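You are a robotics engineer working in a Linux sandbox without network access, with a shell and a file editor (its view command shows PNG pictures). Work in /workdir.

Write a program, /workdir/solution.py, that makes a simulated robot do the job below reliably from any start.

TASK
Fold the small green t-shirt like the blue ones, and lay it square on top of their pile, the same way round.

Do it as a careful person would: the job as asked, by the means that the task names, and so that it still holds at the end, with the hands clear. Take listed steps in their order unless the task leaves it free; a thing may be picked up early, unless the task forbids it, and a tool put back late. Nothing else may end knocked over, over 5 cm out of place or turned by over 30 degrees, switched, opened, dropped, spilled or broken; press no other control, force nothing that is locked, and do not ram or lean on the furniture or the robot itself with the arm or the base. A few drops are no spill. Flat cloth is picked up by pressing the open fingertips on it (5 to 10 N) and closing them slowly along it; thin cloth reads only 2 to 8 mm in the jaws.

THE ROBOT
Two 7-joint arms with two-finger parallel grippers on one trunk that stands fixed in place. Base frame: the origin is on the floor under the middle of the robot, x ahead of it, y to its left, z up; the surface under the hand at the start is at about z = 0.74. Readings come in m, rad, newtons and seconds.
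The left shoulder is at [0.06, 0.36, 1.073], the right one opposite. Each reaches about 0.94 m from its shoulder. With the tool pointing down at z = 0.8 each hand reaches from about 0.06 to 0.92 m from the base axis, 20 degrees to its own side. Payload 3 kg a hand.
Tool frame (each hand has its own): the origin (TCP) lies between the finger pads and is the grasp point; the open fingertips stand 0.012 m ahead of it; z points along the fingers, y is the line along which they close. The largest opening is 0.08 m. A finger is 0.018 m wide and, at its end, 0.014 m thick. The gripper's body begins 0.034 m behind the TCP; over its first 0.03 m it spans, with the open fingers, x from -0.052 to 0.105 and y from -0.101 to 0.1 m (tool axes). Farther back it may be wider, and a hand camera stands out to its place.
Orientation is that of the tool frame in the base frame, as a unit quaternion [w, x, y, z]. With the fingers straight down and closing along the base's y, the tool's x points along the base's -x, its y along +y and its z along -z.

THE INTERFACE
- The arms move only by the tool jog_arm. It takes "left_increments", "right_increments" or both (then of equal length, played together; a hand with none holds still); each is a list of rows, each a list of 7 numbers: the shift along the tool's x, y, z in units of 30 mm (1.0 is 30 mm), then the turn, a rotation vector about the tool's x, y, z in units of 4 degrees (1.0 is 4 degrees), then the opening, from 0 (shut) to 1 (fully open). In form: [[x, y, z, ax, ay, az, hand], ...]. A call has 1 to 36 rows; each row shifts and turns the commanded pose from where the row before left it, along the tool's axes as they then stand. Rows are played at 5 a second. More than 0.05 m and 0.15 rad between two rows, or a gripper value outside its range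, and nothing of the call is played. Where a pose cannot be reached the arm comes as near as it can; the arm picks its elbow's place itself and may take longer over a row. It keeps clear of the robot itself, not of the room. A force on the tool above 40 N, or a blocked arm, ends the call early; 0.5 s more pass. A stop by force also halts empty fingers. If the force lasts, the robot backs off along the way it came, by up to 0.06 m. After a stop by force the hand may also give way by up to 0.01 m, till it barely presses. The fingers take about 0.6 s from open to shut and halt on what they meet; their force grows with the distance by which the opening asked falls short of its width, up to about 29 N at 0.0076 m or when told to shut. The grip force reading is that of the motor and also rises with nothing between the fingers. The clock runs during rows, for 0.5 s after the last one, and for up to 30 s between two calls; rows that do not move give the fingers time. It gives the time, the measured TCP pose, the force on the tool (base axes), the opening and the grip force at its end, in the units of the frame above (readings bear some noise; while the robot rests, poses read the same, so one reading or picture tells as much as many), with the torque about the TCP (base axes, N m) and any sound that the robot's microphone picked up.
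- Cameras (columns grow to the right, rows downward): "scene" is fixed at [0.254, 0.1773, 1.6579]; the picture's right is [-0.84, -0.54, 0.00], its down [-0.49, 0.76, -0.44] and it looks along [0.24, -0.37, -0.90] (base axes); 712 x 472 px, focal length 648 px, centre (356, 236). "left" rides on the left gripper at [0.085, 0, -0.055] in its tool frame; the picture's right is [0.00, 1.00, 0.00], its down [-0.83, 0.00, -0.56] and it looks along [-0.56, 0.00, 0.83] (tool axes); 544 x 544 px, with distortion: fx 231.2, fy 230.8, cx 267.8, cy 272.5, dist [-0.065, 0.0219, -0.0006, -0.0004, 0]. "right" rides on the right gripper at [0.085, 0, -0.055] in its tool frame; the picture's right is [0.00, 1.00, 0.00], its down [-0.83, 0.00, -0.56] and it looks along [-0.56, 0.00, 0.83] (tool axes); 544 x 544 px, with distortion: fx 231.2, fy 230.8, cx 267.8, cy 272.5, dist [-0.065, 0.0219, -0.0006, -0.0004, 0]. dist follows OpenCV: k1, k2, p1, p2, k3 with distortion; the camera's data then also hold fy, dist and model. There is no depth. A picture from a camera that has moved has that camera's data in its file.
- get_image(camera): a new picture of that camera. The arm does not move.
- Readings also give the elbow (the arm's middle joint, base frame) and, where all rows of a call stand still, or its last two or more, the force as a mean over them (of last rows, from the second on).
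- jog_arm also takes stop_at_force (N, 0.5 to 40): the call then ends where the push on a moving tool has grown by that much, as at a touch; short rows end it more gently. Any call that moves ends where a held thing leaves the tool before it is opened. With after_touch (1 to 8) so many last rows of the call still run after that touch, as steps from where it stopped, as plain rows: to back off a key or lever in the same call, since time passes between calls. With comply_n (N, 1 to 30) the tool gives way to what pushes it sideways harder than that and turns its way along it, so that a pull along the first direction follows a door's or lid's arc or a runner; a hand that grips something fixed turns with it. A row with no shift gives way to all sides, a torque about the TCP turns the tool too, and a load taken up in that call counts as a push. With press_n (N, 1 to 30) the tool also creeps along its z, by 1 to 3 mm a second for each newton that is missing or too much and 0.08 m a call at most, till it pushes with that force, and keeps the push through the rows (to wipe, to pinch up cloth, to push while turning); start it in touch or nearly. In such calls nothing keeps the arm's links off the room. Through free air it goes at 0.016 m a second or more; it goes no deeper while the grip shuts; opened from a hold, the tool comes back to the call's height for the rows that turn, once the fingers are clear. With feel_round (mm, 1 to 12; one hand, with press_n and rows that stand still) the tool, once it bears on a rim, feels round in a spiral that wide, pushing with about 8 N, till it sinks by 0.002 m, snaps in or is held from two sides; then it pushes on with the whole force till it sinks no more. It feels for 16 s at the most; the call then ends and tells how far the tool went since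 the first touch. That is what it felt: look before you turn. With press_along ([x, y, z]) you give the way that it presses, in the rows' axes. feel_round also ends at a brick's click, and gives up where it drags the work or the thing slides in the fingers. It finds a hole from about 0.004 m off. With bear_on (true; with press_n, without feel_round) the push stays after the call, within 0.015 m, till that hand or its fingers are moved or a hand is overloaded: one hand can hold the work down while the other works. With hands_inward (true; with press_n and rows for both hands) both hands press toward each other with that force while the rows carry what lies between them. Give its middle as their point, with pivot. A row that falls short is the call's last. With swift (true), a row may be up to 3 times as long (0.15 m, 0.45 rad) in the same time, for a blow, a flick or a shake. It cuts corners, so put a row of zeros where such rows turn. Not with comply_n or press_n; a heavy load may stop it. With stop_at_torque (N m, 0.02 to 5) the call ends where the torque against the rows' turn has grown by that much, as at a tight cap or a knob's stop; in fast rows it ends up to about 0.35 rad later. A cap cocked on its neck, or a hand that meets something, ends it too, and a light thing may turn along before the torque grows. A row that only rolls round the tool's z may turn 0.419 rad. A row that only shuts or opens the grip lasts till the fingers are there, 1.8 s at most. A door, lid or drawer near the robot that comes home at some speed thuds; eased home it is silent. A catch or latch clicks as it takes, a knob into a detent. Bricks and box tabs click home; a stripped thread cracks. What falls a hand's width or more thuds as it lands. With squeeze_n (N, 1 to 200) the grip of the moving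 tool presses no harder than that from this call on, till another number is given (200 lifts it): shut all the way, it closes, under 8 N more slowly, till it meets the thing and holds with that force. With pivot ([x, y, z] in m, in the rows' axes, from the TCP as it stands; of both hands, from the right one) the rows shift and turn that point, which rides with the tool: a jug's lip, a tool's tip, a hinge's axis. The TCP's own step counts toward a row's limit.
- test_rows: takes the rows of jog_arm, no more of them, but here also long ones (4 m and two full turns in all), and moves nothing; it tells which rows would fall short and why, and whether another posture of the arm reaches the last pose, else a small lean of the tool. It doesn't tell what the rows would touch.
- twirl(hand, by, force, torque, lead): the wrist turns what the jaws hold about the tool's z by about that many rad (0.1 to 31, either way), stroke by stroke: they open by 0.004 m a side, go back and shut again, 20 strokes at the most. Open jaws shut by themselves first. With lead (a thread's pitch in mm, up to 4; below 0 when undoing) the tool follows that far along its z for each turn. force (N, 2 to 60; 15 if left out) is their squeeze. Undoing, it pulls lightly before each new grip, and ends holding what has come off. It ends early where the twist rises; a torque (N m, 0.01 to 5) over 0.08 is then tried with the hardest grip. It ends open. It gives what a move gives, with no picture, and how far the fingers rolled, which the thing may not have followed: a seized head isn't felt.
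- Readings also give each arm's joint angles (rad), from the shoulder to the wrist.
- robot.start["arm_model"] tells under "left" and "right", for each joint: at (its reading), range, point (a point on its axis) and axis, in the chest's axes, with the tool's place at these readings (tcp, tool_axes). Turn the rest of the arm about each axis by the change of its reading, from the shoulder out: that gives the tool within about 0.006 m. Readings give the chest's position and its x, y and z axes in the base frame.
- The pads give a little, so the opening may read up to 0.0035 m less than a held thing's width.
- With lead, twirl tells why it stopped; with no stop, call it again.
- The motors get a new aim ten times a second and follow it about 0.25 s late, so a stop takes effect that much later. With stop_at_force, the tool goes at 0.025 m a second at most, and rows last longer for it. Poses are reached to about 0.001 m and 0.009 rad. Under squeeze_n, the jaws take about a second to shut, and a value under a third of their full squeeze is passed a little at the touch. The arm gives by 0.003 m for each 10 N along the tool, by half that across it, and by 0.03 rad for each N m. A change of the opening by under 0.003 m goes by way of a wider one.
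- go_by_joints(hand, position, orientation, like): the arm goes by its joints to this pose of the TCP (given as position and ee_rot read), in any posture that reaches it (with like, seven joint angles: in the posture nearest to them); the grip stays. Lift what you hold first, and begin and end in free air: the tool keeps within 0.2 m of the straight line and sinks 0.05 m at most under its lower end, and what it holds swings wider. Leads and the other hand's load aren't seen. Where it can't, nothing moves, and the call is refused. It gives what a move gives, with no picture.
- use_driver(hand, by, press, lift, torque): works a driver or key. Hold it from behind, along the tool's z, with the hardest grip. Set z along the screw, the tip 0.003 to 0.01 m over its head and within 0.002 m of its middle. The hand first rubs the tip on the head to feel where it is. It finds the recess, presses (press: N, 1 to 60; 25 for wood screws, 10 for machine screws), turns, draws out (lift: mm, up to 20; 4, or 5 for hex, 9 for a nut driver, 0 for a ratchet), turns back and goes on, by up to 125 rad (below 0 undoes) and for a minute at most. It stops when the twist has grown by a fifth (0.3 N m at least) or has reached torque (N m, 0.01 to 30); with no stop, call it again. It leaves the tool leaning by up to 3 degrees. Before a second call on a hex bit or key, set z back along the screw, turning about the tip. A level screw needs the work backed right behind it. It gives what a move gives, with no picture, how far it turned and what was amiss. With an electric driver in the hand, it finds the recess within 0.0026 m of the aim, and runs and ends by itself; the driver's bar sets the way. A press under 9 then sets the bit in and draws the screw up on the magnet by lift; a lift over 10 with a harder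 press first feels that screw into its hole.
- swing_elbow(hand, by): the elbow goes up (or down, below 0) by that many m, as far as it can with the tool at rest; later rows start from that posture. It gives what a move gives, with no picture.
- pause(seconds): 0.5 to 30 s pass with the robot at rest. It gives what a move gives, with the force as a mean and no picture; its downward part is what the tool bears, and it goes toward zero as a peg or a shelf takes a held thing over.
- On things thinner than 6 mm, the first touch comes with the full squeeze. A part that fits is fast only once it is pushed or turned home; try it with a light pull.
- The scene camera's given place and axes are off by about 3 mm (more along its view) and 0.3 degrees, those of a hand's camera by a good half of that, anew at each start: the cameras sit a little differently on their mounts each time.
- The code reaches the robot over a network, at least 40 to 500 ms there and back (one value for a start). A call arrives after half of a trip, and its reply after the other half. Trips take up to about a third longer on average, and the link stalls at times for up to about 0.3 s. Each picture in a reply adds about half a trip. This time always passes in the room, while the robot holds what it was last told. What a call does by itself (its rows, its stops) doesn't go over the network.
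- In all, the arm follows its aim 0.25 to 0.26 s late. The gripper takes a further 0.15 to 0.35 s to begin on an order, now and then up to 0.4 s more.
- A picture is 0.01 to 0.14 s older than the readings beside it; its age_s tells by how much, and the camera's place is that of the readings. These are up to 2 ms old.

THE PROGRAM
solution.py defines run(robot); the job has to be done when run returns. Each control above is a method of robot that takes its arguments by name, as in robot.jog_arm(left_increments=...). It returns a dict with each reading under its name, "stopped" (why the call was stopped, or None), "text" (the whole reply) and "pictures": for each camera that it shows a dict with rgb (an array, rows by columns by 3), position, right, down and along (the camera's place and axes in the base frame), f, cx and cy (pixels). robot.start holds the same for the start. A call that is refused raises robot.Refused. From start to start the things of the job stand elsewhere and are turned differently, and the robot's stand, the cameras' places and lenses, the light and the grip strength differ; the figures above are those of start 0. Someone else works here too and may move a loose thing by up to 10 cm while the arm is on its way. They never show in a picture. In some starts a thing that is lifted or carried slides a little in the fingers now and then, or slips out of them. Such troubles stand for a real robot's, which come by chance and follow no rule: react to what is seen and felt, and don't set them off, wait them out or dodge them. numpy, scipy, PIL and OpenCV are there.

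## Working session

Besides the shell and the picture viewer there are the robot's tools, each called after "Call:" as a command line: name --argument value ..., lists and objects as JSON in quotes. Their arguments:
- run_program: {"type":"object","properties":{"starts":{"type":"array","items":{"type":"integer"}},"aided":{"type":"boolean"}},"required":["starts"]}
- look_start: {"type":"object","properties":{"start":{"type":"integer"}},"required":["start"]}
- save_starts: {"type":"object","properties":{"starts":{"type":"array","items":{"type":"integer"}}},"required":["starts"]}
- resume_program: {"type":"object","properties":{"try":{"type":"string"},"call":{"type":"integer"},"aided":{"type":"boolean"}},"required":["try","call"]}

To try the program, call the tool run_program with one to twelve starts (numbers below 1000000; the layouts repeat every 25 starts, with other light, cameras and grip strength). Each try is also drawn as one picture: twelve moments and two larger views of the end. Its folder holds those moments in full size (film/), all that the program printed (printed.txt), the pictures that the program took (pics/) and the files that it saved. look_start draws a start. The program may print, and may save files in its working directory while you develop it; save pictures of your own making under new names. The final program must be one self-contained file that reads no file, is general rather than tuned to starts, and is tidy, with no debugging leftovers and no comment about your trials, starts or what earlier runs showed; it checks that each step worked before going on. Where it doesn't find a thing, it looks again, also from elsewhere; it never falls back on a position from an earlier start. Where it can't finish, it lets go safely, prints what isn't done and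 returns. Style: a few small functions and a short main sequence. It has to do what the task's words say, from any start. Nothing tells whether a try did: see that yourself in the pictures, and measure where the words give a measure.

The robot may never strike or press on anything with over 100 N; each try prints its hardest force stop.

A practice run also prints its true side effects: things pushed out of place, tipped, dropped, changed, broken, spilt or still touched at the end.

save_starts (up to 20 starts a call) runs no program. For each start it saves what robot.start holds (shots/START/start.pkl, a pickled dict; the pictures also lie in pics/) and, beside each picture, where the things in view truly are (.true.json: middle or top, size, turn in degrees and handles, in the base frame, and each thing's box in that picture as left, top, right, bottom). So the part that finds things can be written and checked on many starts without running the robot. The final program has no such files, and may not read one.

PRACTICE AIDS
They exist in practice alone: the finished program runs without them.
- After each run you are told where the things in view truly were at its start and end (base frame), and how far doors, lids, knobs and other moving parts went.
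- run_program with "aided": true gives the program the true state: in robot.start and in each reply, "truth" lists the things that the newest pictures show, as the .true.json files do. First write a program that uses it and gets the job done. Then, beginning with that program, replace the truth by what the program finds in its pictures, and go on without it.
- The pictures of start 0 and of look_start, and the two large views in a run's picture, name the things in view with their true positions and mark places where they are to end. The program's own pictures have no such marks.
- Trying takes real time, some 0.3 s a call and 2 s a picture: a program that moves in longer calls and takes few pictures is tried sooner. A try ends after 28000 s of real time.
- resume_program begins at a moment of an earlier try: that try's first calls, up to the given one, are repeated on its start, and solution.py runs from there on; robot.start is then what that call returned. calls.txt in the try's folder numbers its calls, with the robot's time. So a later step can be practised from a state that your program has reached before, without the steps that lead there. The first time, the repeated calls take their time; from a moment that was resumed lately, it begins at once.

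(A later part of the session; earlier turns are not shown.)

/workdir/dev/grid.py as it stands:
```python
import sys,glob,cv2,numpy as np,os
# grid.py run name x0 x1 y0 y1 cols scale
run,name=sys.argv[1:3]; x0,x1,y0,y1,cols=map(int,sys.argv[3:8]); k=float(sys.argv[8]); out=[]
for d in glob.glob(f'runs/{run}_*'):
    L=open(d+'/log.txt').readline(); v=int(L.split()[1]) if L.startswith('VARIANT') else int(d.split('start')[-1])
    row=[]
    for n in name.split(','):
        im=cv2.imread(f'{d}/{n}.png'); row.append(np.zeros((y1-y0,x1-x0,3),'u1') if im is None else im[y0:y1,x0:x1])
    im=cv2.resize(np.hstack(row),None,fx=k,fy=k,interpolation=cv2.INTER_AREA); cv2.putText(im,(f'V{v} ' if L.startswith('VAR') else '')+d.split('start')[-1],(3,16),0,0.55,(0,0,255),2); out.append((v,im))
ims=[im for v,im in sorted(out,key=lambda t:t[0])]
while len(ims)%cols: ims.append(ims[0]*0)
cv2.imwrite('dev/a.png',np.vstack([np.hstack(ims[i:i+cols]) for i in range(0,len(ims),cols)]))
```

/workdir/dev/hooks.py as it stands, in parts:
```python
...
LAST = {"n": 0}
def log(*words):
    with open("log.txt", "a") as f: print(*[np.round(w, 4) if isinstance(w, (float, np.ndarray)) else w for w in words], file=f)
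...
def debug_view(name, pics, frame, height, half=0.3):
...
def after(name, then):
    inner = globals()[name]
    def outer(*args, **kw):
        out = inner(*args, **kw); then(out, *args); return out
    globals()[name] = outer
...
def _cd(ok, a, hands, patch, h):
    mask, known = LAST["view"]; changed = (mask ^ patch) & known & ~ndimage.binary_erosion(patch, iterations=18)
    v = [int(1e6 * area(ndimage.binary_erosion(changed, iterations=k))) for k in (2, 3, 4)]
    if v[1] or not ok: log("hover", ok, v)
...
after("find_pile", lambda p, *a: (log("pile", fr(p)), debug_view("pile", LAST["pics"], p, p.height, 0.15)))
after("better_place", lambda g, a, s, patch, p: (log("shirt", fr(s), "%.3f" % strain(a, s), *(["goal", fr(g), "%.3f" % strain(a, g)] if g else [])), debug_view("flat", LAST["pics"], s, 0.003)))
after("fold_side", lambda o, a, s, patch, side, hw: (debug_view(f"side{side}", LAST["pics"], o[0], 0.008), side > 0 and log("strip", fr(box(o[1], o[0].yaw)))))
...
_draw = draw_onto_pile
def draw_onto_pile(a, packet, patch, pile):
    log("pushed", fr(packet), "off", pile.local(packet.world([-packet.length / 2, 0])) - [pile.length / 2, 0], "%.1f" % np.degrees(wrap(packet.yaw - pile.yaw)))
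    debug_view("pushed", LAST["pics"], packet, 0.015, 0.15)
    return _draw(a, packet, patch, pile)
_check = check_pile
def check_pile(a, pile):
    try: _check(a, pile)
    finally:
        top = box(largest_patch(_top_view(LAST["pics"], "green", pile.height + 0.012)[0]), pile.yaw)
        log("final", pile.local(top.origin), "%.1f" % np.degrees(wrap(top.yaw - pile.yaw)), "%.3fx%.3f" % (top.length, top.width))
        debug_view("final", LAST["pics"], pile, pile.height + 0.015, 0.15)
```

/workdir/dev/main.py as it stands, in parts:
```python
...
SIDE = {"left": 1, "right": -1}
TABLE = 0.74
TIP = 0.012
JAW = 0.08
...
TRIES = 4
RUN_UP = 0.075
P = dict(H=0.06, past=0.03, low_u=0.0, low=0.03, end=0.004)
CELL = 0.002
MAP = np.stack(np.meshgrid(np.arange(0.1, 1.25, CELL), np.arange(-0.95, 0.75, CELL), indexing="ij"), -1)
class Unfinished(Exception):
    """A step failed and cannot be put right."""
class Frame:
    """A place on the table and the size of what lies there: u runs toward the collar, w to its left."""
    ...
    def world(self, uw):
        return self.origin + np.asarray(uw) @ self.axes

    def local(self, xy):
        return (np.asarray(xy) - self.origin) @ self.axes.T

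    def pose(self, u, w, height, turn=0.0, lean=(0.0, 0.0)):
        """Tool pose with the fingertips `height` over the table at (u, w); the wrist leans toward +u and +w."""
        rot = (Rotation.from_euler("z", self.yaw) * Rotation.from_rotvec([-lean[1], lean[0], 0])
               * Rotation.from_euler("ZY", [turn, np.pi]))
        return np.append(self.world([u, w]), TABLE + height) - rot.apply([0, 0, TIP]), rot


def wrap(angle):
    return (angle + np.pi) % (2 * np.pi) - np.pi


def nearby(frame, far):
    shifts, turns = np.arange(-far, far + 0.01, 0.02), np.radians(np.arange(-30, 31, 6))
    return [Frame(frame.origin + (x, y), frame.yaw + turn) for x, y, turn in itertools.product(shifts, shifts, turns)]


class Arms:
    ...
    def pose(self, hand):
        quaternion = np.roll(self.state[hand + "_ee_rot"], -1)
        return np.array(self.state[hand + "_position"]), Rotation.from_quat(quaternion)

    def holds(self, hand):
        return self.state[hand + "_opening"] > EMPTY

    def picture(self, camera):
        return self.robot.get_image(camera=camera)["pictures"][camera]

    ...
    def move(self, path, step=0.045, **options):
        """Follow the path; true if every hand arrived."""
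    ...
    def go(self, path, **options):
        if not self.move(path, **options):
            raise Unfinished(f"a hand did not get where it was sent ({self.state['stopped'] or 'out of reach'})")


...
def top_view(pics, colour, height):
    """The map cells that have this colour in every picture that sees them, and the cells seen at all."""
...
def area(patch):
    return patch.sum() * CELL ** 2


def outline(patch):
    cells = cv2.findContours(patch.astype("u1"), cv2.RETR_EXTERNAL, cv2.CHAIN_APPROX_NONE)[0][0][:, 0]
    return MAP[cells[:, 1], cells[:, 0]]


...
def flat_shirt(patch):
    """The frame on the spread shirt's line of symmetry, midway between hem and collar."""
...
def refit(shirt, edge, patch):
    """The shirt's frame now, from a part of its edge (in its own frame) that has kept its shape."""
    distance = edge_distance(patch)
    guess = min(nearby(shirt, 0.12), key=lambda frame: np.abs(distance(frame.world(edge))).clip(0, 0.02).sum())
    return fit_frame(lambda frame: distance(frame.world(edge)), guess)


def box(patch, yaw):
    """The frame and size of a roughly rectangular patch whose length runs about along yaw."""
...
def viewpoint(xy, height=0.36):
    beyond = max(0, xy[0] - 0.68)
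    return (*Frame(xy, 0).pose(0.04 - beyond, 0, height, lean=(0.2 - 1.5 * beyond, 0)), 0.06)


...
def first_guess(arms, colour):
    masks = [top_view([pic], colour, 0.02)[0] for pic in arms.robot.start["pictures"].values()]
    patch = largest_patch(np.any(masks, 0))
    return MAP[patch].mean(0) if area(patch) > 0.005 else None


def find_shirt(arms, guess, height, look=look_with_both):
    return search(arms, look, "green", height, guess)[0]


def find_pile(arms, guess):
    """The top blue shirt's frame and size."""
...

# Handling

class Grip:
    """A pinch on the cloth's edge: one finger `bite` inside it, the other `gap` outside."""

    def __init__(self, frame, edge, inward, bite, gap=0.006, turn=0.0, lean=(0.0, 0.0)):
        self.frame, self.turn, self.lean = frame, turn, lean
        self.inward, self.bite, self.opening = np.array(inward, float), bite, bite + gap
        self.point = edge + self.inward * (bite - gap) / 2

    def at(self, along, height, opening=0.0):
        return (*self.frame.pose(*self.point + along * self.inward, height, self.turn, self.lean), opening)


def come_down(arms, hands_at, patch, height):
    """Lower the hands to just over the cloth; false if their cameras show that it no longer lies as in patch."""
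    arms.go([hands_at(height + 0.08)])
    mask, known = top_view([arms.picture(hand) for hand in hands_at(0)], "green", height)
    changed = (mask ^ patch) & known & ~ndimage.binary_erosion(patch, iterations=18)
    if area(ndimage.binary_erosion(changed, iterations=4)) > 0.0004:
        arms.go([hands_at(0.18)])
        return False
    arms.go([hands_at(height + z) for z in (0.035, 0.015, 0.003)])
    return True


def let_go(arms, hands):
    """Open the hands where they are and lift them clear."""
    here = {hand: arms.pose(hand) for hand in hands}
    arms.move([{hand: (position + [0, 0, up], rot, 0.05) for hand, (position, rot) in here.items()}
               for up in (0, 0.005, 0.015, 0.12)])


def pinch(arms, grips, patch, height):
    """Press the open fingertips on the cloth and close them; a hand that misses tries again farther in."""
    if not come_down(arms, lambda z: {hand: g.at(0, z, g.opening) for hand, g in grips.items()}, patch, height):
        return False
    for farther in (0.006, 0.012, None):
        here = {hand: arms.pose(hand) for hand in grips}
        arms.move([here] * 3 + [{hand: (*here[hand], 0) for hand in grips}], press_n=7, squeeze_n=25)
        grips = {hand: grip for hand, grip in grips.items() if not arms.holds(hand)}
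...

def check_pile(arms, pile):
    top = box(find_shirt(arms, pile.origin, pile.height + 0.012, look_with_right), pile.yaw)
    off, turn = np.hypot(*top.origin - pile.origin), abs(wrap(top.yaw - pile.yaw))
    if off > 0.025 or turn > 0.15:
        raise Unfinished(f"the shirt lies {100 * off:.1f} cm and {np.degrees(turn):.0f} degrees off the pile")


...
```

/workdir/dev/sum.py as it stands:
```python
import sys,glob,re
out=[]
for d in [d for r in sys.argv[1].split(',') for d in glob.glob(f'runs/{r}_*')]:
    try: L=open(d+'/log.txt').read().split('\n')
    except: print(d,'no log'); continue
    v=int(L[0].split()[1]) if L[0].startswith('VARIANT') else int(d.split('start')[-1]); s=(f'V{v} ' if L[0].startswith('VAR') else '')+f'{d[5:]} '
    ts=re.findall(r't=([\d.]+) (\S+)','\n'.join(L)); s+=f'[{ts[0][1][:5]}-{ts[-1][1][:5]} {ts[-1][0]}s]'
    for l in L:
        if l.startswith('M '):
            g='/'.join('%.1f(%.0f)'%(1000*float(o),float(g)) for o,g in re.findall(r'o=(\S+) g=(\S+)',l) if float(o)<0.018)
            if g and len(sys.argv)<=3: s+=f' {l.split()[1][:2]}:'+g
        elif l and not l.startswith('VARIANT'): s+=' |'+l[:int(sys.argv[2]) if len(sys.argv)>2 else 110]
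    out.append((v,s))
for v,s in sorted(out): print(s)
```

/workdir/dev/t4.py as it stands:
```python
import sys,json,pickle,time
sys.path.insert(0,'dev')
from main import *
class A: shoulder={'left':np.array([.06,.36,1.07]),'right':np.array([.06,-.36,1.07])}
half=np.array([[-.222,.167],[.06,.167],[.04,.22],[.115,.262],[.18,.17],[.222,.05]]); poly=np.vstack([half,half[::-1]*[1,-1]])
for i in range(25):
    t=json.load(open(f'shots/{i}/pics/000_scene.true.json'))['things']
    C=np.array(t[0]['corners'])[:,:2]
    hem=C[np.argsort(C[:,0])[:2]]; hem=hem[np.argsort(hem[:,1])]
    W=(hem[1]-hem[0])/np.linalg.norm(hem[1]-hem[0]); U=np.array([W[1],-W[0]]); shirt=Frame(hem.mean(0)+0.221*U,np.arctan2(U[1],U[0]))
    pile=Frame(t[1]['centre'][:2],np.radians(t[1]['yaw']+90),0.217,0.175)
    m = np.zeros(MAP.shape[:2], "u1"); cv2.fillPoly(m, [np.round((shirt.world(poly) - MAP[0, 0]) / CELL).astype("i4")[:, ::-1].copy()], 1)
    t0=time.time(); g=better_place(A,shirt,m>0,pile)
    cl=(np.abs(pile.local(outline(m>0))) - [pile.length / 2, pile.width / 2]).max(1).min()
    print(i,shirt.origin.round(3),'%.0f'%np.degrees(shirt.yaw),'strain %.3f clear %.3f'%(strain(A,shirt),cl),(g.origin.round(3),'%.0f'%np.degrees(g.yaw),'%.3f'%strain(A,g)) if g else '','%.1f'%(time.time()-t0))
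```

View /workdir/dev/a.png

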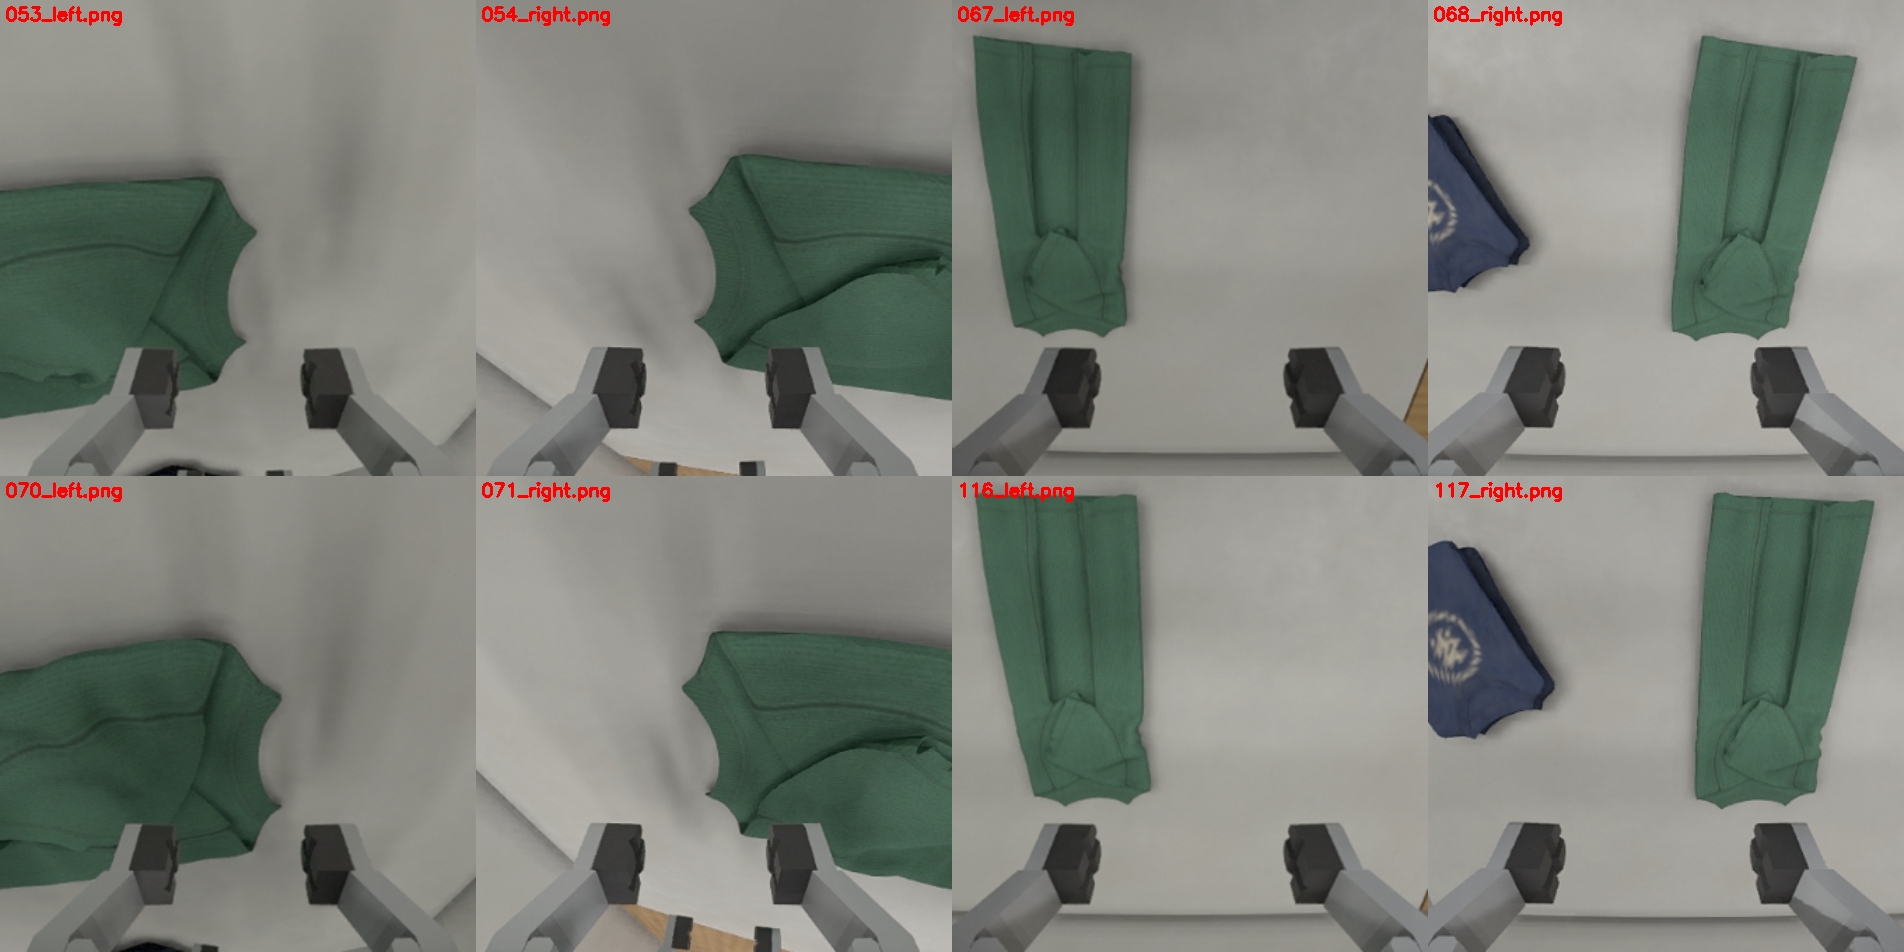

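```bash
cd /workdir; python3 - <<'EOF'
s = open('dev/main.py').read()
a = s.index('# Handling')
s = s[:a] + '''# Handling

class Grip:
    """A pinch on the cloth's edge: one finger `bite` inside it, the other `gap` outside and `drop` lower."""

    def __init__(self, frame, edge, inward, bite, gap, drop, turn=0.0, lean=(0.0, 0.0)):
        self.frame, self.turn, self.inward, self.opening = frame, turn, np.array(inward, float), bite + gap
        self.point = edge + self.inward * (bite - gap) / 2
        self.lean = lean - self.inward * drop / (self.opening + FINGER)

    def at(self, along, height, opening=0.0):
        return (*self.frame.pose(*self.point + along * self.inward, height, self.turn, self.lean), opening)


def come_down(arms, hands_at, patch, height):
    """Lower the hands to just over the cloth; false if their cameras show that it no longer lies as in patch."""
    arms.go([hands_at(height + 0.08)])
    mask, known = top_view([arms.picture(hand) for hand in hands_at(0)], "green", height)
    changed = (mask ^ patch) & known & ~ndimage.binary_erosion(patch, iterations=18)
    if area(ndimage.binary_erosion(changed, iterations=5)) > 0.0004:
        return False
    arms.go([hands_at(height + z) for z in (0.035, 0.015, 0.003)])
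    return True


def let_go(arms, hands):
    """Open the hands where they are and lift them clear."""
    here = {hand: arms.pose(hand) for hand in hands}
    arms.move([{hand: (position + [0, 0, up], rot, max(0.05, arms.opening[hand])) for hand, (position, rot) in here.items()}
               for up in (0, 0.005, 0.015, 0.12)])


def slide(arms, spots, way, patch, height):
    """Press the open fingertips on these spots of the cloth and slide it along the frames of way."""
    def hands(z, frame=way[0]):
        return {hand: (*frame.pose(*spot, z), JAW) for hand, spot in spots.items()}

    moved = come_down(arms, hands, patch, height) and arms.move(
        [hands(height + 0.003, frame) for frame in way[:1] * 4 + way], step=0.02, press_n=4)
    let_go(arms, spots)
    return moved


def pinch(arms, grips, patch, height):
    """Press the open fingertips on the cloth and close them; true if every hand holds it."""
    if not come_down(arms, lambda z: {hand: g.at(0, z, g.opening) for hand, g in grips.items()}, patch, height):
        return False
    here = {hand: arms.pose(hand) for hand in grips}
    arms.move([here] * 3 + [{hand: (*here[hand], 0) for hand in grips}], press_n=7, squeeze_n=25)
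    return all(map(arms.holds, grips))


def turn_over(arms, grips, spans, patch, height):
    """Pinch the edge, carry it over in an arc and let it go; if a hand loses it, lay it back instead."""
    def arc(share):
        angle = np.pi * share
        rise = 0.4 * np.sin(angle) * (1 - 0.3 * share)
        return {hand: grip.at(spans[hand] * (1 - np.cos(angle)) / 2, 0.003 + 0.035 * share + rise * spans[hand])
                for hand, grip in grips.items()}

    if not pinch(arms, grips, patch, height):
        let_go(arms, grips)
    elif arms.move([arc(share) for share in np.linspace(0, 1, 13)[1:]]) and all(map(arms.holds, grips)):
        arms.move([{hand: grip.at(spans[hand] + on, 0.038 + up, 0.05) for hand, grip in grips.items()}
                   for on, up in ((0, 0), (0.009, 0), (0.018, 0.005), (0.035, 0.015), (0.04, 0.08))])
    else:
        arms.move([arc(share) for share in (0.3, 0.15, 0.05)])
        let_go(arms, grips)


def strain(arms, shirt):
    """By how much the folding of a shirt that lies here would be too cramped or too far for the arms."""
    hem = shirt.world([-0.225, 0])
    excess = [0.27 - hem[0], abs(hem[1]) - 0.08]
    for hand, side in SIDE.items():
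        sleeve_end, shoulder = shirt.world([[0.1, -0.11 * side], [0.195, 0.075 * side]]) - arms.shoulder[hand][:2]
        excess += [np.hypot(*sleeve_end) - 0.81, np.hypot(*shoulder) - 0.765]
    return max(excess)


def better_place(arms, shirt, patch, pile, give):
    """A place of less strain, clear of the pile and at most `give` nearer to the table's edge; None if not needed."""
    edge = shirt.local(outline(patch))[::5]
    nearest = shirt.world(edge)[:, 0].min() - give

    def clearance(place):
        return (np.abs(pile.local(place.world(edge))) - [pile.length / 2, pile.width / 2]).max(1).min()

    def cost(place):
        way = np.hypot(np.hypot(*place.origin - shirt.origin), 0.3 * (place.yaw - shirt.yaw))
        return max(strain(arms, place), -0.015) + 0.1 * way

    places = [p for p in nearby(shirt, 0.2) if p.world(edge)[:, 0].min() > nearest and clearance(p) > 0.04]
    goal = min(places, key=cost, default=shirt)
    may_stay = clearance(shirt) > 0.025 and strain(arms, shirt) < max(0.01, strain(arms, goal) + 0.015)
    return None if may_stay else goal


def slide_into_reach(arms, pile):
    """Find the spread shirt and, where need be, slide it with both hands to where it can be folded."""
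    guess = first_guess(arms, "green")
    for _ in range(TRIES):
        patch = find_shirt(arms, guess, 0.003)
        shirt = flat_shirt(patch)
        goal = better_place(arms, shirt, patch, pile, 0.002)
        if goal is None:
            return shirt, patch
        way = shirt.local(goal.origin)
        lead = 0.14 * way[0] / max(np.linalg.norm(way), 0.02)
        slide(arms, {hand: (lead, 0.115 * side) for hand, side in SIDE.items()}, [shirt, goal], patch, 0.003)
        guess = goal.origin
    raise Unfinished("the shirt could not be brought within reach")


def side_grips(shirt, patch, side, half_width, drop):
    """Grips at the hem and at the sleeve, where these still stand out on that side, and how far each must go."""
    near, far = ("left", "right") if side < 0 else ("right", "left")
    u, w = (shirt.local(outline(patch)) * [1, side]).T
    hem, sleeve = u[w > 0.05].min() + 0.025, u[(u > 0) & (w > w[u > 0].max() - 0.005)].mean() - 0.01
    edges = {near: (hem, w[np.abs(u - hem) < 0.01].max() + 0.001), far: (sleeve, w[np.abs(u - sleeve) < 0.003].max())}
    slack = {near: 0.018 if side < 0 else 0.0, far: 0.026 if side < 0 else 0.021}
    grips = {hand: Grip(shirt, np.multiply(edge, [1, side]), (0, -side), 0.027, 0.006, drop)
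             for hand, edge in edges.items() if edge[1] > half_width + 0.04}
    return grips, {hand: 2 * (edges[hand][1] - 0.027 - half_width) - slack[hand] for hand in grips}


def fold_side(arms, shirt, patch, side, half_width):
    """Fold one side with its sleeve onto the back; gives the shirt's frame and patch after it."""
    near, far = ("left", "right") if side < 0 else ("right", "left")
    edge = shirt.local(outline(patch))[::5]
    kept = edge[side * edge[:, 1] < 0.05]
    for attempt in range(TRIES):
        grips, spans = side_grips(shirt, patch, side, half_width, 0.0015 + 0.001 * attempt)
        if not grips:
            return shirt, patch
        arms.go([{near: shirt.pose(-0.2, -side * 0.08, 0.22), far: shirt.pose(0.1, side * 0.2, 0.22)}])
        turn_over(arms, grips, spans, patch, 0.003)
        arms.go([{near: shirt.pose(-0.2, -side * 0.15, 0.18), far: shirt.pose(0.1, side * 0.13, 0.18)}])
        patch = find_shirt(arms, shirt.origin, 0.003)
        shirt = refit(shirt, kept, patch)
    raise Unfinished("a side of the shirt is not folded in")


def shoulder_grips(strip, patch, length, drop):
    """Grips at the strip's two upper corners, and how far each must go to lay them on the hem."""
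    u, w = strip.local(MAP[patch]).T
    grips, spans = {}, {}
    for hand, side in SIDE.items():
        across = side * ((side * w)[u > u.max() - 0.05].max() - P["in"])
        edge = u[np.abs(w - across) < 0.004].max()
        grips[hand] = Grip(strip, (edge, across), (-1, 0), P["bite"], 0.006, drop, -side * np.pi / 2, (0, 0.05 * side))
        spans[hand] = length - 2 * (u.max() - edge + P["bite"]) + P["over"]
    return grips, spans


def fold_in_half(arms, shirt, patch, pile):
    """Take the strip by its shoulders and lay them on the hem, which turns the print up; gives the packet's frame."""
    strip = box(patch, shirt.yaw)
    length, goal = strip.length, better_place(arms, strip, patch, pile, 0.06)
    if goal is not None:
        arms.go([{"left": strip.pose(0.12, 0.15, 0.22), "right": strip.pose(-0.15, -0.15, 0.22)}])
        slide(arms, {"left": (0.12, 0), "right": (-0.15, 0)}, [strip, goal], patch, 0.008)
        arms.go([{"left": goal.pose(0.12, 0.15, 0.22), "right": goal.pose(-0.15, -0.15, 0.22)}])
        patch = find_shirt(arms, goal.origin, 0.003)
    for attempt in range(TRIES):
        strip = box(patch, strip.yaw)
        if strip.length < 0.6 * length and strip.width < 1.25 * pile.width:
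            return box(patch, strip.yaw + np.pi)
        if strip.length < 0.85 * length:
            break
        turn_over(arms, *shoulder_grips(strip, patch, length, P["drop"] + 0.001 * attempt), patch, 0.008)
        patch = find_shirt(arms, strip.world([-0.06, 0]), 0.012)
    raise Unfinished("the shirt is not folded in half")


def feel_height(arms, pile):
    """The height of the pile's top, by a light touch."""
    arms.go([{"right": (*pile.pose(0.03, 0, pile.height + z), 0.03)} for z in (0.08, 0.045, 0.025)])
    arms.move([{"right": arms.pose("right")}] * 3, press_n=2)
    height = arms.pose("right")[0][2] - TIP - TABLE
    let_go(arms, ["right"])
    return height


def slide_round(arms, packet, patch, pile):
    """Slide the packet round the pile, fold inward, to the pile's collar side; gives its new frame."""
    spot, radius = packet.world([0.05 - packet.length / 2, 0]), pile.length / 2 + RUN_UP + 0.05
    bearing = np.arctan2(*pile.local(spot)[::-1])
    entry, turn = pile.world([radius * np.cos(bearing), radius * np.sin(bearing)]), wrap(packet.yaw - pile.yaw - bearing)
    way = [Frame(spot + (entry - spot) * k, pile.yaw + bearing + turn * (1 - k)) for k in np.linspace(0, 1, 5)]
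    way += [Frame(pile.world([radius * np.cos(a), radius * np.sin(a)]), pile.yaw + a)
            for a in np.linspace(bearing, 0, 2 + int(abs(bearing) / 0.2))[1:]]
    way += [Frame(way[-1].origin, pile.yaw - 0.035 * bearing)]
    arms.go([{"right": Frame(spot, way[0].yaw / 2).pose(0, 0, 0.2)}])
    moved = slide(arms, {"right": (0, 0)}, way, patch, 0.012)
    return Frame(way[-1].world([packet.length / 2 - 0.05, 0]), pile.yaw) if moved else packet


def draw_onto_pile(arms, packet, patch, pile, top):
    """Pinch the middle of the fold, the inner finger still, and draw the packet over the pile; false if not held."""
    grip = Grip(packet, (-packet.length / 2, 0), (1, 0), 0.025, 0.012, 0, np.pi / 2)
    if come_down(arms, lambda z: {"right": grip.at(0, z, grip.opening)}, patch, 0.015):
        shut = np.clip(np.arange(-3, 8) / 5, 0, 1)
        travel = np.clip(np.arange(-3.5, 7) / 5, 0, 1) * (grip.opening / 2 - 0.002)
        arms.move([{"right": grip.at(travel[k], 0.018 - 0.0002 * k, grip.opening * (1 - shut[k]))} for k in range(11)],
                  press_n=9, squeeze_n=25)
    if arms.opening["right"] > 0 or not arms.holds("right"):
        let_go(arms, ["right"])
        return False
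    start, half = pile.local(arms.pose("right")[0][:2])[0], pile.length / 2
    way = [(start - 0.01, 0.04), (start - 0.04, top + P["H"]), (half - P["past"], top + P["H"]),
           (P["low_u"], top + P["low"]), (P["end"] - half, top + 0.022)]
    arms.move([{"right": pile.pose(u, 0, z, np.pi / 2)} for u, z in way], step=0.025)
    arms.move([{"right": (*pile.pose(P["end"] - half - on, 0, top + 0.022 + up, np.pi / 2), 0.04)}
               for on, up in ((0, 0), (0.005, 0), (0.01, 0.005), (0.02, 0.015), (0.02, 0.08))])
    return True


def lay_on_pile(arms, packet, pile):
    """Bring the packet to the pile's collar side and draw it on; gives the pile's frame."""
    arms.go([{"left": viewpoint(np.array([0.45, 0.4]))}])
    top = None
    for _ in range(2 * TRIES):
        pile = find_pile(arms, pile.origin)
        top = top or feel_height(arms, pile)
        patch = find_shirt(arms, packet.origin, 0.012, look_with_right)
        packet = box(patch, packet.yaw)
        off = pile.local(packet.world([-packet.length / 2, 0])) - [pile.length / 2 + RUN_UP, 0]
        if np.abs(off).max() > 0.02 or abs(wrap(packet.yaw - pile.yaw)) > 0.15:
            packet = slide_round(arms, packet, patch, pile)
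        elif draw_onto_pile(arms, packet, patch, pile, top):
            pile.height = top
            return pile
    raise Unfinished("the folded shirt is not on the pile")


''' + s[s.index('def check_pile'):]
s = s.replace("pile.height + 0.012, look_with_right", "pile.height + 0.008, look_with_right")
s = s.replace("P = dict(H=0.06, past=0.03, low_u=0.0, low=0.03, end=0.004)", "FINGER = 0.014\nP = {'H': 0.06, 'past': 0.03, 'low_u': 0.0, 'low': 0.032, 'end': 0.012, 'in': 0.016, 'bite': 0.03, 'drop': 0.0035, 'over': 0.022}")
open('dev/main.py','w').write(s)
h = open('dev/hooks.py').read()
h = h.replace("lambda g, a, s, patch, p: (log(", "lambda g, a, s, patch, p, give: (log(").replace('debug_view("flat", LAST', 'debug_view("flat" if give < 0.01 else "strip", LAST')
h = h.replace("def draw_onto_pile(a, packet, patch, pile):", "def draw_onto_pile(a, packet, patch, pile, top):").replace("_draw(a, packet, patch, pile)", "_draw(a, packet, patch, pile, top)")
h = h.replace("pile.height + 0.012)", "pile.height + 0.008)").replace("pile.height + 0.015, 0.15", "pile.height + 0.008, 0.15").replace("for k in (2, 3, 4)]", "for k in (3, 4, 5)]")
h += '''after("feel_height", lambda z, *a: log("felt", z))
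'''
open('dev/hooks.py','w').write(h)
EOF
sed -i 's/better_place(A,shirt,m>0,pile)/better_place(A,shirt,m>0,pile,0.002)/' dev/t4.py; python3 dev/t4.py | cut -c1-110; cat dev/main.py dev/hooks.py > solution.py; python3 -c "import solution"
```

```text
0 [0.485 0.05 ] -8 strain 0.007 clear 0.131  0.4
1 [0.501 0.054] -2 strain -0.006 clear 0.048  0.4
2 [0.532 0.006] -4 strain -0.033 clear 0.081  0.4
3 [0.484 0.131] 8 strain 0.018 clear 0.123 (array([0.524, 0.051]), '2', '-0.020') 0.4
4 [ 0.548 -0.023] 15 strain 0.000 clear 0.167  0.5
5 [0.574 0.098] 16 strain 0.081 clear 0.149 (array([0.554, 0.018]), '-2', '-0.017') 0.5
6 [0.499 0.072] -2 strain -0.001 clear 0.024  0.4
7 [0.616 0.093] -19 strain 0.088 clear 0.083 (array([0.576, 0.013]), '-1', '0.002') 0.5
8 [0.532 0.047] 16 strain 0.018 clear 0.127 (array([0.512, 0.047]), '4', '-0.018') 0.5
9 [0.465 0.037] -2 strain 0.029 clear 0.042 (array([0.525, 0.037]), '-2', '-0.031') 0.4
10 [0.649 0.183] -12 strain 0.151 clear 0.137 (array([0.649, 0.083]), '-12', '0.076') 0.5
11 [ 0.534 -0.025] 3 strain -0.035 clear 0.134  0.4
12 [0.448 0.116] 2 strain 0.047 clear 0.090 (array([0.508, 0.056]), '8', '-0.015') 0.4
13 [0.491 0.005] -6 strain 0.002 clear 0.082  0.4
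14 [0.474 0.   ] 2 strain 0.020 clear 0.101 (array([0.514, 0.   ]), '2', '-0.020') 0.4
15 [ 0.535 -0.073] 16 strain 0.054 clear 0.124 (array([ 0.535, -0.013]), '10', '-0.020') 0.4
16 [0.587 0.106] 7 strain 0.073 clear 0.111 (array([0.587, 0.066]), '-5', '0.022') 0.4
17 [0.516 0.03 ] -11 strain -0.006 clear 0.163  0.5
18 [0.475 0.042] -1 strain 0.019 clear 0.165 (array([0.515, 0.042]), '-1', '-0.021') 0.4
19 [0.544 0.122] 1 strain 0.038 clear 0.197 (array([0.544, 0.022]), '1', '-0.017') 0.4
20 [0.533 0.006] 14 strain -0.004 clear 0.074  0.4
21 [0.459 0.031] 2 strain 0.036 clear 0.061 (array([0.519, 0.031]), '2', '-0.024') 0.3
22 [0.526 0.025] 3 strain -0.028 clear 0.191  0.4
23 [0.511 0.073] -6 strain 0.015 clear 0.130 (array([0.511, 0.053]), '0', '-0.016') 0.4
24 [0.538 0.095] -9 strain 0.051 clear 0.141 (array([0.538, 0.035]), '-3', '-0.029') 0.4
```

Call:
run_program --starts '[310,307,316,305,315,312,303,324,300,320,319,304]'

```text
start 310: the program ran to its end; ended at 190 s after 98 calls; force stops 0; side effects: none; picture: runs/016_start310/film.png
truly, at the start (base frame, m): small green t-shirt middle [0.66, 0.181, 0.742]
truly, at the end (base frame, m): small green t-shirt middle [0.653, -0.372, 0.794]; folded blue t-shirt middle [0.662, -0.366, 0.771], turned -65.0 degrees; folded blue t-shirt middle [0.672, -0.359, 0.75], turned -67.0 degrees
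The green shirt lies folded on the pile.

start 307: the program ran to its end; ended at 183 s after 98 calls; force stops 0; side effects: none; picture: runs/016_start307/film.png
truly, at the start (base frame, m): small green t-shirt middle [0.626, 0.09, 0.742]; folded blue t-shirt middle [0.497, -0.37, 0.771], turned -87.0 degrees; folded blue t-shirt middle [0.509, -0.364, 0.75], turned -89.0 degrees
truly, at the end (base frame, m): small green t-shirt middle [0.485, -0.368, 0.795]; folded blue t-shirt middle [0.497, -0.37, 0.771], turned -87.0 degrees; folded blue t-shirt middle [0.509, -0.364, 0.75], turned -89.0 degrees
The green shirt lies folded on the pile.

start 316: the program ran to its end; ended at 171 s after 98 calls; force stops 0; side effects: none; picture: runs/016_start316/film.png
truly, at the start (base frame, m): small green t-shirt middle [0.597, 0.107, 0.742]; folded blue t-shirt middle [0.636, -0.351, 0.771], turned -122.0 degrees; folded blue t-shirt middle [0.644, -0.348, 0.75], turned -125.0 degrees
truly, at the end (base frame, m): small green t-shirt middle [0.624, -0.345, 0.793]; folded blue t-shirt middle [0.623, -0.342, 0.771], turned -123.0 degrees; folded blue t-shirt middle [0.643, -0.347, 0.75], turned -125.0 degrees
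The green shirt lies folded on the pile.

start 305: the program ran to its end; ended at 147 s after 87 calls; force stops 0; side effects: none; picture: runs/016_start305/film.png
truly, at the start (base frame, m): small green t-shirt middle [0.584, 0.101, 0.742]; folded blue t-shirt middle [0.486, -0.383, 0.771], turned -80.0 degrees; folded blue t-shirt middle [0.496, -0.371, 0.75], turned -83.0 degrees
truly, at the end (base frame, m): small green t-shirt middle [0.472, -0.383, 0.794]; folded blue t-shirt middle [0.479, -0.384, 0.771], turned -80.0 degrees; folded blue t-shirt middle [0.496, -0.372, 0.75], turned -83.0 degrees
The green shirt lies folded on the pile.

start 315: the program ran to its end; ended at 158 s after 87 calls; force stops 0; side effects: none; picture: runs/016_start315/film.png
truly, at the start (base frame, m): small green t-shirt middle [0.545, -0.069, 0.742]; folded blue t-shirt middle [0.498, -0.54, 0.771], turned -57.0 degrees; folded blue t-shirt middle [0.503, -0.534, 0.75], turned -60.0 degrees
truly, at the end (base frame, m): small green t-shirt middle [0.487, -0.541, 0.793]; folded blue t-shirt middle [0.503, -0.534, 0.75], turned -60.0 degrees
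The green shirt lies folded on the pile.

start 312: the program ran to its end; ended at 157 s after 87 calls; force stops 0; side effects: none; picture: runs/016_start312/film.png
truly, at the start (base frame, m): small green t-shirt middle [0.458, 0.116, 0.742]; folded blue t-shirt middle [0.414, -0.361, 0.771], turned -70.0 degrees; folded blue t-shirt middle [0.422, -0.352, 0.75], turned -72.0 degrees
truly, at the end (base frame, m): small green t-shirt middle [0.401, -0.375, 0.793]; folded blue t-shirt middle [0.414, -0.361, 0.771], turned -70.0 degrees; folded blue t-shirt middle [0.422, -0.352, 0.75], turned -72.0 degrees
The green shirt lies folded on the pile.

start 303: the program ran to its end; ended at 171 s after 87 calls; force stops 0; side effects: none; picture: runs/016_start303/film.png
truly, at the start (base frame, m): small green t-shirt middle [0.494, 0.133, 0.742]; folded blue t-shirt middle [0.531, -0.332, 0.771], turned -111.0 degrees; folded blue t-shirt middle [0.54, -0.328, 0.75], turned -114.0 degrees
truly, at the end (base frame, m): small green t-shirt middle [0.518, -0.335, 0.794]; folded blue t-shirt middle [0.531, -0.332, 0.771], turned -111.0 degrees; folded blue t-shirt middle [0.54, -0.328, 0.75], turned -114.0 degrees
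The green shirt lies folded on the pile.

start 324: the program ran to its end; ended at 164 s after 87 calls; force stops 0; side effects: none; picture: runs/016_start324/film.png
truly, at the start (base frame, m): small green t-shirt middle [0.548, 0.093, 0.742]; folded blue t-shirt middle [0.532, -0.402, 0.771], turned -121.0 degrees; folded blue t-shirt middle [0.54, -0.399, 0.75], turned -123.0 degrees
truly, at the end (base frame, m): small green t-shirt middle [0.531, -0.397, 0.793]; folded blue t-shirt middle [0.531, -0.402, 0.771], turned -121.0 degrees; folded blue t-shirt middle [0.54, -0.399, 0.75], turned -123.0 degrees
The green shirt lies folded on the pile.

start 300: the program ran to its end; ended at 155 s after 89 calls; force stops 0; side effects: none; picture: runs/016_start300/film.png
truly, at the start (base frame, m): small green t-shirt middle [0.496, 0.048, 0.742]; folded blue t-shirt middle [0.419, -0.398, 0.771], turned -115.0 degrees; folded blue t-shirt middle [0.428, -0.394, 0.75], turned -118.0 degrees
truly, at the end (base frame, m): small green t-shirt middle [0.4, -0.396, 0.795]; folded blue t-shirt middle [0.419, -0.398, 0.771], turned -115.0 degrees; folded blue t-shirt middle [0.428, -0.394, 0.75], turned -118.0 degrees
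The green shirt lies folded on the pile.

start 320: the program ran to its end; ended at 159 s after 78 calls; force stops 0; side effects: none; picture: runs/016_start320/film.png
truly, at the start (base frame, m): small green t-shirt middle [0.543, 0.009, 0.742]; folded blue t-shirt middle [0.394, -0.386, 0.771], turned -105.0 degrees; folded blue t-shirt middle [0.404, -0.386, 0.75], turned -108.0 degrees
truly, at the end (base frame, m): small green t-shirt middle [0.381, -0.389, 0.793]; folded blue t-shirt middle [0.394, -0.386, 0.771], turned -105.0 degrees; folded blue t-shirt middle [0.404, -0.386, 0.75], turned -108.0 degrees
The green shirt lies folded on the pile.

start 319: the program ran to its end; ended at 151 s after 87 calls; force stops 0; side effects: none; picture: runs/016_start319/film.png
truly, at the start (base frame, m): small green t-shirt middle [0.555, 0.122, 0.742]; folded blue t-shirt middle [0.554, -0.409, 0.771], turned -99.0 degrees; folded blue t-shirt middle [0.564, -0.412, 0.75], turned -102.0 degrees
truly, at the end (base frame, m): small green t-shirt middle [0.546, -0.405, 0.794]; folded blue t-shirt middle [0.545, -0.407, 0.771], turned -99.0 degrees; folded blue t-shirt middle [0.563, -0.412, 0.75], turned -102.0 degrees
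The green shirt lies folded on the pile.

start 304: the program ran to its end; ended at 182 s after 89 calls; force stops 0; side effects: none; picture: runs/016_start304/film.png
truly, at the start (base frame, m): small green t-shirt middle [0.558, -0.02, 0.742]; folded blue t-shirt middle [0.573, -0.525, 0.771], turned -98.0 degrees; folded blue t-shirt middle [0.582, -0.529, 0.75], turned -101.0 degrees
truly, at the end (base frame, m): small green t-shirt middle [0.563, -0.522, 0.793]; folded blue t-shirt middle [0.572, -0.525, 0.771], turned -98.0 degrees; folded blue t-shirt middle [0.582, -0.529, 0.75], turned -101.0 degrees
The green shirt lies folded on the pile.
```

```bash
cd /workdir; python3 dev/sum.py 016 200 | sed -E 's/\|pile \([^)]*\) //g'; python3 dev/grid.py 016 pushed,final 0 300 0 300 3 1.0
```

```text
016_start300 [21:38-22:04 155.1s] |shirt (0.486 0.046 -7.8) 0.007 pi:2.3(27)/3.8(9) tu:2.3(27)/3.4(9) |hover True [116, 20, 0] pi:3.7(9)/2.2(27) tu:3.5(8)/2.2(27) |strip (0.474 0.043 -6.2 0.444x0.181) |shirt (0.474 0.043 -6.2 0.444x0.181) 0.020 goal (0.514 0.023 -6.2) -0.020 pi:2.2(27)/2.8(27) tu:2.5(27)/2.9(27) |packet (0.396 0.037 173.2 0.218x0.181) |felt 0.0564 |pushed (0.679 -0.530 -23.1 0.218x0.183) off [ 0.0742 -0.0115] 1.8 dr:4.5(23) dr:4.4(22) |final [-0.0104 -0.0056] -2.8 0.210x0.172
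016_start303 [21:38-22:04 170.2s] |shirt (0.484 0.131 8.6) 0.017 goal (0.524 0.051 2.6) -0.019 |shirt (0.524 0.051 2.6) -0.019 pi:2.2(31)/2.9(30) tu:2.5(30)/2.9(30) |hover True [184, 88, 24] pi:2.5(26)/3.0(28) tu:2.5(25)/3.0(28) |strip (0.514 0.048 3.9 0.445x0.175) |shirt (0.514 0.048 3.9 0.445x0.175) -0.019 pi:2.3(31)/2.9(31) tu:2.3(30)/2.5(31) |packet (0.378 0.040 186.8 0.235x0.180) |felt 0.0531 |pushed (0.811 -0.433 -18.9 0.230x0.185) off [ 0.0777 -0.    ] 1.6 dr:4.1(30) dr:4.1(31) |final [-0.0033 -0.0084] -3.9 0.220x0.175
016_start304 [21:38-22:04 181.2s] |shirt (0.547 -0.022 14.6) -0.001 pi:2.5(23)/1.9(23) tu:2.5(23)/1.9(23) pi:2.6(23)/5.0(5) tu:2.6(23)/4.8(5) |strip (0.535 -0.030 16.1 0.441x0.176) |shirt (0.535 -0.030 16.1 0.441x0.176) 0.012 goal (0.535 -0.010 10.1) -0.017 pi:5.2(23)/2.4(23) tu:4.4(23)/2.3(23) |packet (0.416 -0.037 189.5 0.225x0.181) |felt 0.0571 |pushed (0.861 -0.561 -6.4 0.218x0.184) off [0.078  0.0009] 1.7 dr:6.4(4) dr:3.7(23) |final [-0.0033  0.0029] 1.2 0.211x0.177
016_start305 [21:38-22:01 147.0s] |shirt (0.573 0.101 16.3) 0.082 goal (0.553 0.021 -1.7) -0.016 |shirt (0.543 0.028 2.7) -0.011 pi:3.9(23)/1.9(23) tu:3.9(22)/1.9(22) pi:2.6(23)/2.6(23) tu:2.4(22)/2.6(23) |strip (0.541 0.029 2.7 0.443x0.186) |shirt (0.541 0.029 2.7 0.443x0.186) -0.013 pi:4.1(24)/2.9(23) tu:3.6(22)/2.7(23) |packet (0.419 0.021 182.8 0.219x0.191) |felt 0.0581 |pushed (0.764 -0.320 13.4 0.218x0.190) off [0.0718 0.0027] 2.7 dr:4.2(18) dr:3.6(23) |final [-0.0063  0.0027] 1.7 0.210x0.177
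016_start307 [21:38-22:04 182.6s] |shirt (0.617 0.092 -19.5) 0.088 goal (0.597 0.052 -7.5) 0.020 |shirt (0.598 0.053 -7.7) 0.021 pi:2.2(25)/2.9(25) tu:2.2(25)/2.9(25) |hover True [131, 52, 12] pi:2.5(25)/3.2(26) tu:2.5(25)/3.2(26) |strip (0.591 0.053 -5.9 0.447x0.178) |shirt (0.591 0.053 -5.9 0.447x0.178) 0.020 goal (0.551 0.033 -5.9) -0.021 pi:3.5(26)/3.2(26) tu:3.4(26)/2.9(25) |packet (0.429 0.045 174.0 0.223x0.187) |felt 0.058 |pushed (0.794 -0.347 6.0 0.229x0.187) off [ 0.0772 -0.0013] 2.5 dr:3.1(41) dr:3.7(25) |final [-0.0048  0.0036] 2.9 0.211x0.173
016_start310 [21:38-22:04 189.5s] |shirt (0.650 0.183 -12.3) 0.151 goal (0.650 0.083 -12.3) 0.077 |shirt (0.651 0.085 -12.3) 0.079 pi:2.3(26)/2.9(26) tu:2.3(26)/2.8(26) |hover True [84, 28, 0] pi:2.6(25)/2.9(25) tu:2.6(26)/2.9(26) |FAIL turn_over:358 None ['right hand out of reach, approached as far as the arm can: row 4 (row 4: the arm would meet the other arm; short by 0.011 m and 0.0 rad)'] |strip (0.645 0.084 -10.6 0.448x0.181) |shirt (0.645 0.084 -10.6 0.448x0.181) 0.073 goal (0.585 0.024 -4.6) 0.011 pi:2.1(26)/3.1(26) tu:2.0(25)/3.3(26) |packet (0.462 0.035 174.1 0.224x0.188) |felt 0.0578 |hover True [124, 8, 0] |pushed (0.930 -0.229 29.7 0.225x0.186) off [ 0.0773 -0.0008] 3.9 dr:3.5(26) dr:3.3(27) |final [-0.0066  0.0006] -1.4 0.210x0.172
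016_start312 [21:38-22:03 156.5s] |shirt (0.447 0.110 1.5) 0.047 goal (0.507 0.050 7.5) -0.014 |shirt (0.507 0.052 7.1) -0.014 pi:2.5(22)/2.5(22) tu:2.5(22)/2.8(21) pi:4.1(22)/3.0(22) tu:4.1(22)/3.0(22) |strip (0.502 0.042 7.9 0.440x0.183) |shirt (0.502 0.042 7.9 0.440x0.183) -0.009 pi:5.3(22)/3.1(22) tu:4.8(20)/3.2(22) |packet (0.377 0.025 187.3 0.224x0.183) |felt 0.0511 |pushed (0.686 -0.270 21.7 0.223x0.182) off [ 0.0705 -0.0096] 1.0 dr:3.7(21) dr:3.6(22) |final [-0.0071 -0.0094] -5.3 0.219x0.174
016_start315 [21:38-22:02 158.1s] |shirt (0.535 -0.074 16.0) 0.056 goal (0.535 -0.014 10.0) -0.020 |shirt (0.535 -0.017 10.6) -0.019 pi:2.5(21)/2.8(21) tu:2.5(21)/2.8(20) pi:2.6(21)/1.8(21) tu:2.6(20)/1.8(21) |strip (0.528 -0.022 12.8 0.446x0.189) |shirt (0.528 -0.022 12.8 0.446x0.189) -0.008 pi:4.7(21)/4.9(22) tu:4.1(20)/4.5(21) |packet (0.408 -0.049 192.0 0.227x0.196) |felt 0.0602 |hover True [199, 32, 0] |pushed (0.743 -0.384 36.1 0.226x0.197) off [ 0.0735 -0.0091] 2.8 dr:3.4(21) dr:3.3(21) |final [-0.0001  0.0035] 1.2 0.214x0.182
016_start316 [21:39-22:04 170.7s] |shirt (0.588 0.104 6.7) 0.074 goal (0.588 0.044 -5.3) 0.015 |shirt (0.583 0.046 -2.9) 0.018 pi:2.4(28)/3.0(29) tu:2.7(28)/3.0(28) pi:2.5(28)/1.8(28) tu:2.5(28)/1.7(28) |strip (0.577 0.046 -1.8 0.443x0.185) |shirt (0.577 0.046 -1.8 0.443x0.185) 0.016 goal (0.537 0.046 -1.8) -0.021 pi:4.5(26)/3.4(28) tu:4.2(25)/3.6(28) |packet (0.414 0.048 180.6 0.226x0.191) |felt 0.0494 |pushed (0.885 -0.508 -33.0 0.223x0.190) off [0.0741 0.    ] -0.9 dr:3.6(28) dr:3.6(28) |final [-0.0048 -0.0024] -0.1 0.216x0.177
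016_start319 [21:38-22:03 150.5s] |shirt (0.545 0.122 0.9) 0.038 goal (0.545 0.022 0.9) -0.017 |shirt (0.542 0.023 0.9) -0.019 pi:2.3(25)/3.3(25) tu:2.3(26)/3.3(25) |hover True [140, 56, 12] pi:2.3(23)/3.5(26) tu:2.3(23)/3.5(25) |strip (0.536 0.020 1.9 0.447x0.174) |shirt (0.536 0.020 1.9 0.447x0.174) -0.023 pi:3.9(26)/3.0(25) tu:3.9(26)/3.0(26) |packet (0.410 0.016 181.6 0.227x0.183) |felt 0.0606 |pushed (0.846 -0.458 -8.6 0.225x0.182) off [ 0.0767 -0.0021] 0.5 dr:3.2(41) dr:3.4(26) |final [-0.0006  0.0019] 0.7 0.215x0.166
016_start320 [21:38-22:02 158.3s] |shirt (0.533 0.003 14.2) -0.005 pi:2.4(21)/2.5(21) tu:2.4(21)/2.5(21) |hover True [116, 40, 0] pi:2.6(21)/3.2(21) tu:2.5(21)/3.2(21) |strip (0.527 -0.004 14.5 0.443x0.179) |shirt (0.527 -0.004 14.5 0.443x0.179) -0.013 pi:8.4(6)/3.4(7) tu:3.9(21)/3.1(8) |packet (0.410 -0.034 194.3 0.222x0.182) |felt 0.0594 |pushed (0.679 -0.466 -11.7 0.223x0.182) off [ 0.0785 -0.009 ] 2.9 dr:6.1(5) dr:3.5(21) |final [-0.0031 -0.0063] -3.1 0.213x0.168
016_start324 [21:38-22:04 163.7s] |shirt (0.536 0.096 -9.3) 0.052 goal (0.536 0.036 -3.3) -0.030 |shirt (0.537 0.038 -3.4) -0.029 pi:2.4(24)/2.3(24) tu:2.5(24)/2.3(24) |hover True [124, 40, 0] pi:2.3(24)/4.2(3) tu:2.3(24)/2.8(24) |strip (0.527 0.039 -2.4 0.439x0.181) |shirt (0.527 0.039 -2.4 0.439x0.181) -0.032 pi:4.8(16)/2.9(11) tu:4.8(16)/3.0(12) |packet (0.405 0.045 177.4 0.222x0.183) |felt 0.0537 |pushed (0.783 -0.548 -30.0 0.223x0.182) off [ 0.0751 -0.0007] 0.5 dr:6.9(6) dr:3.2(24) |final [0.0051 0.0023] 2.5 0.218x0.174
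```

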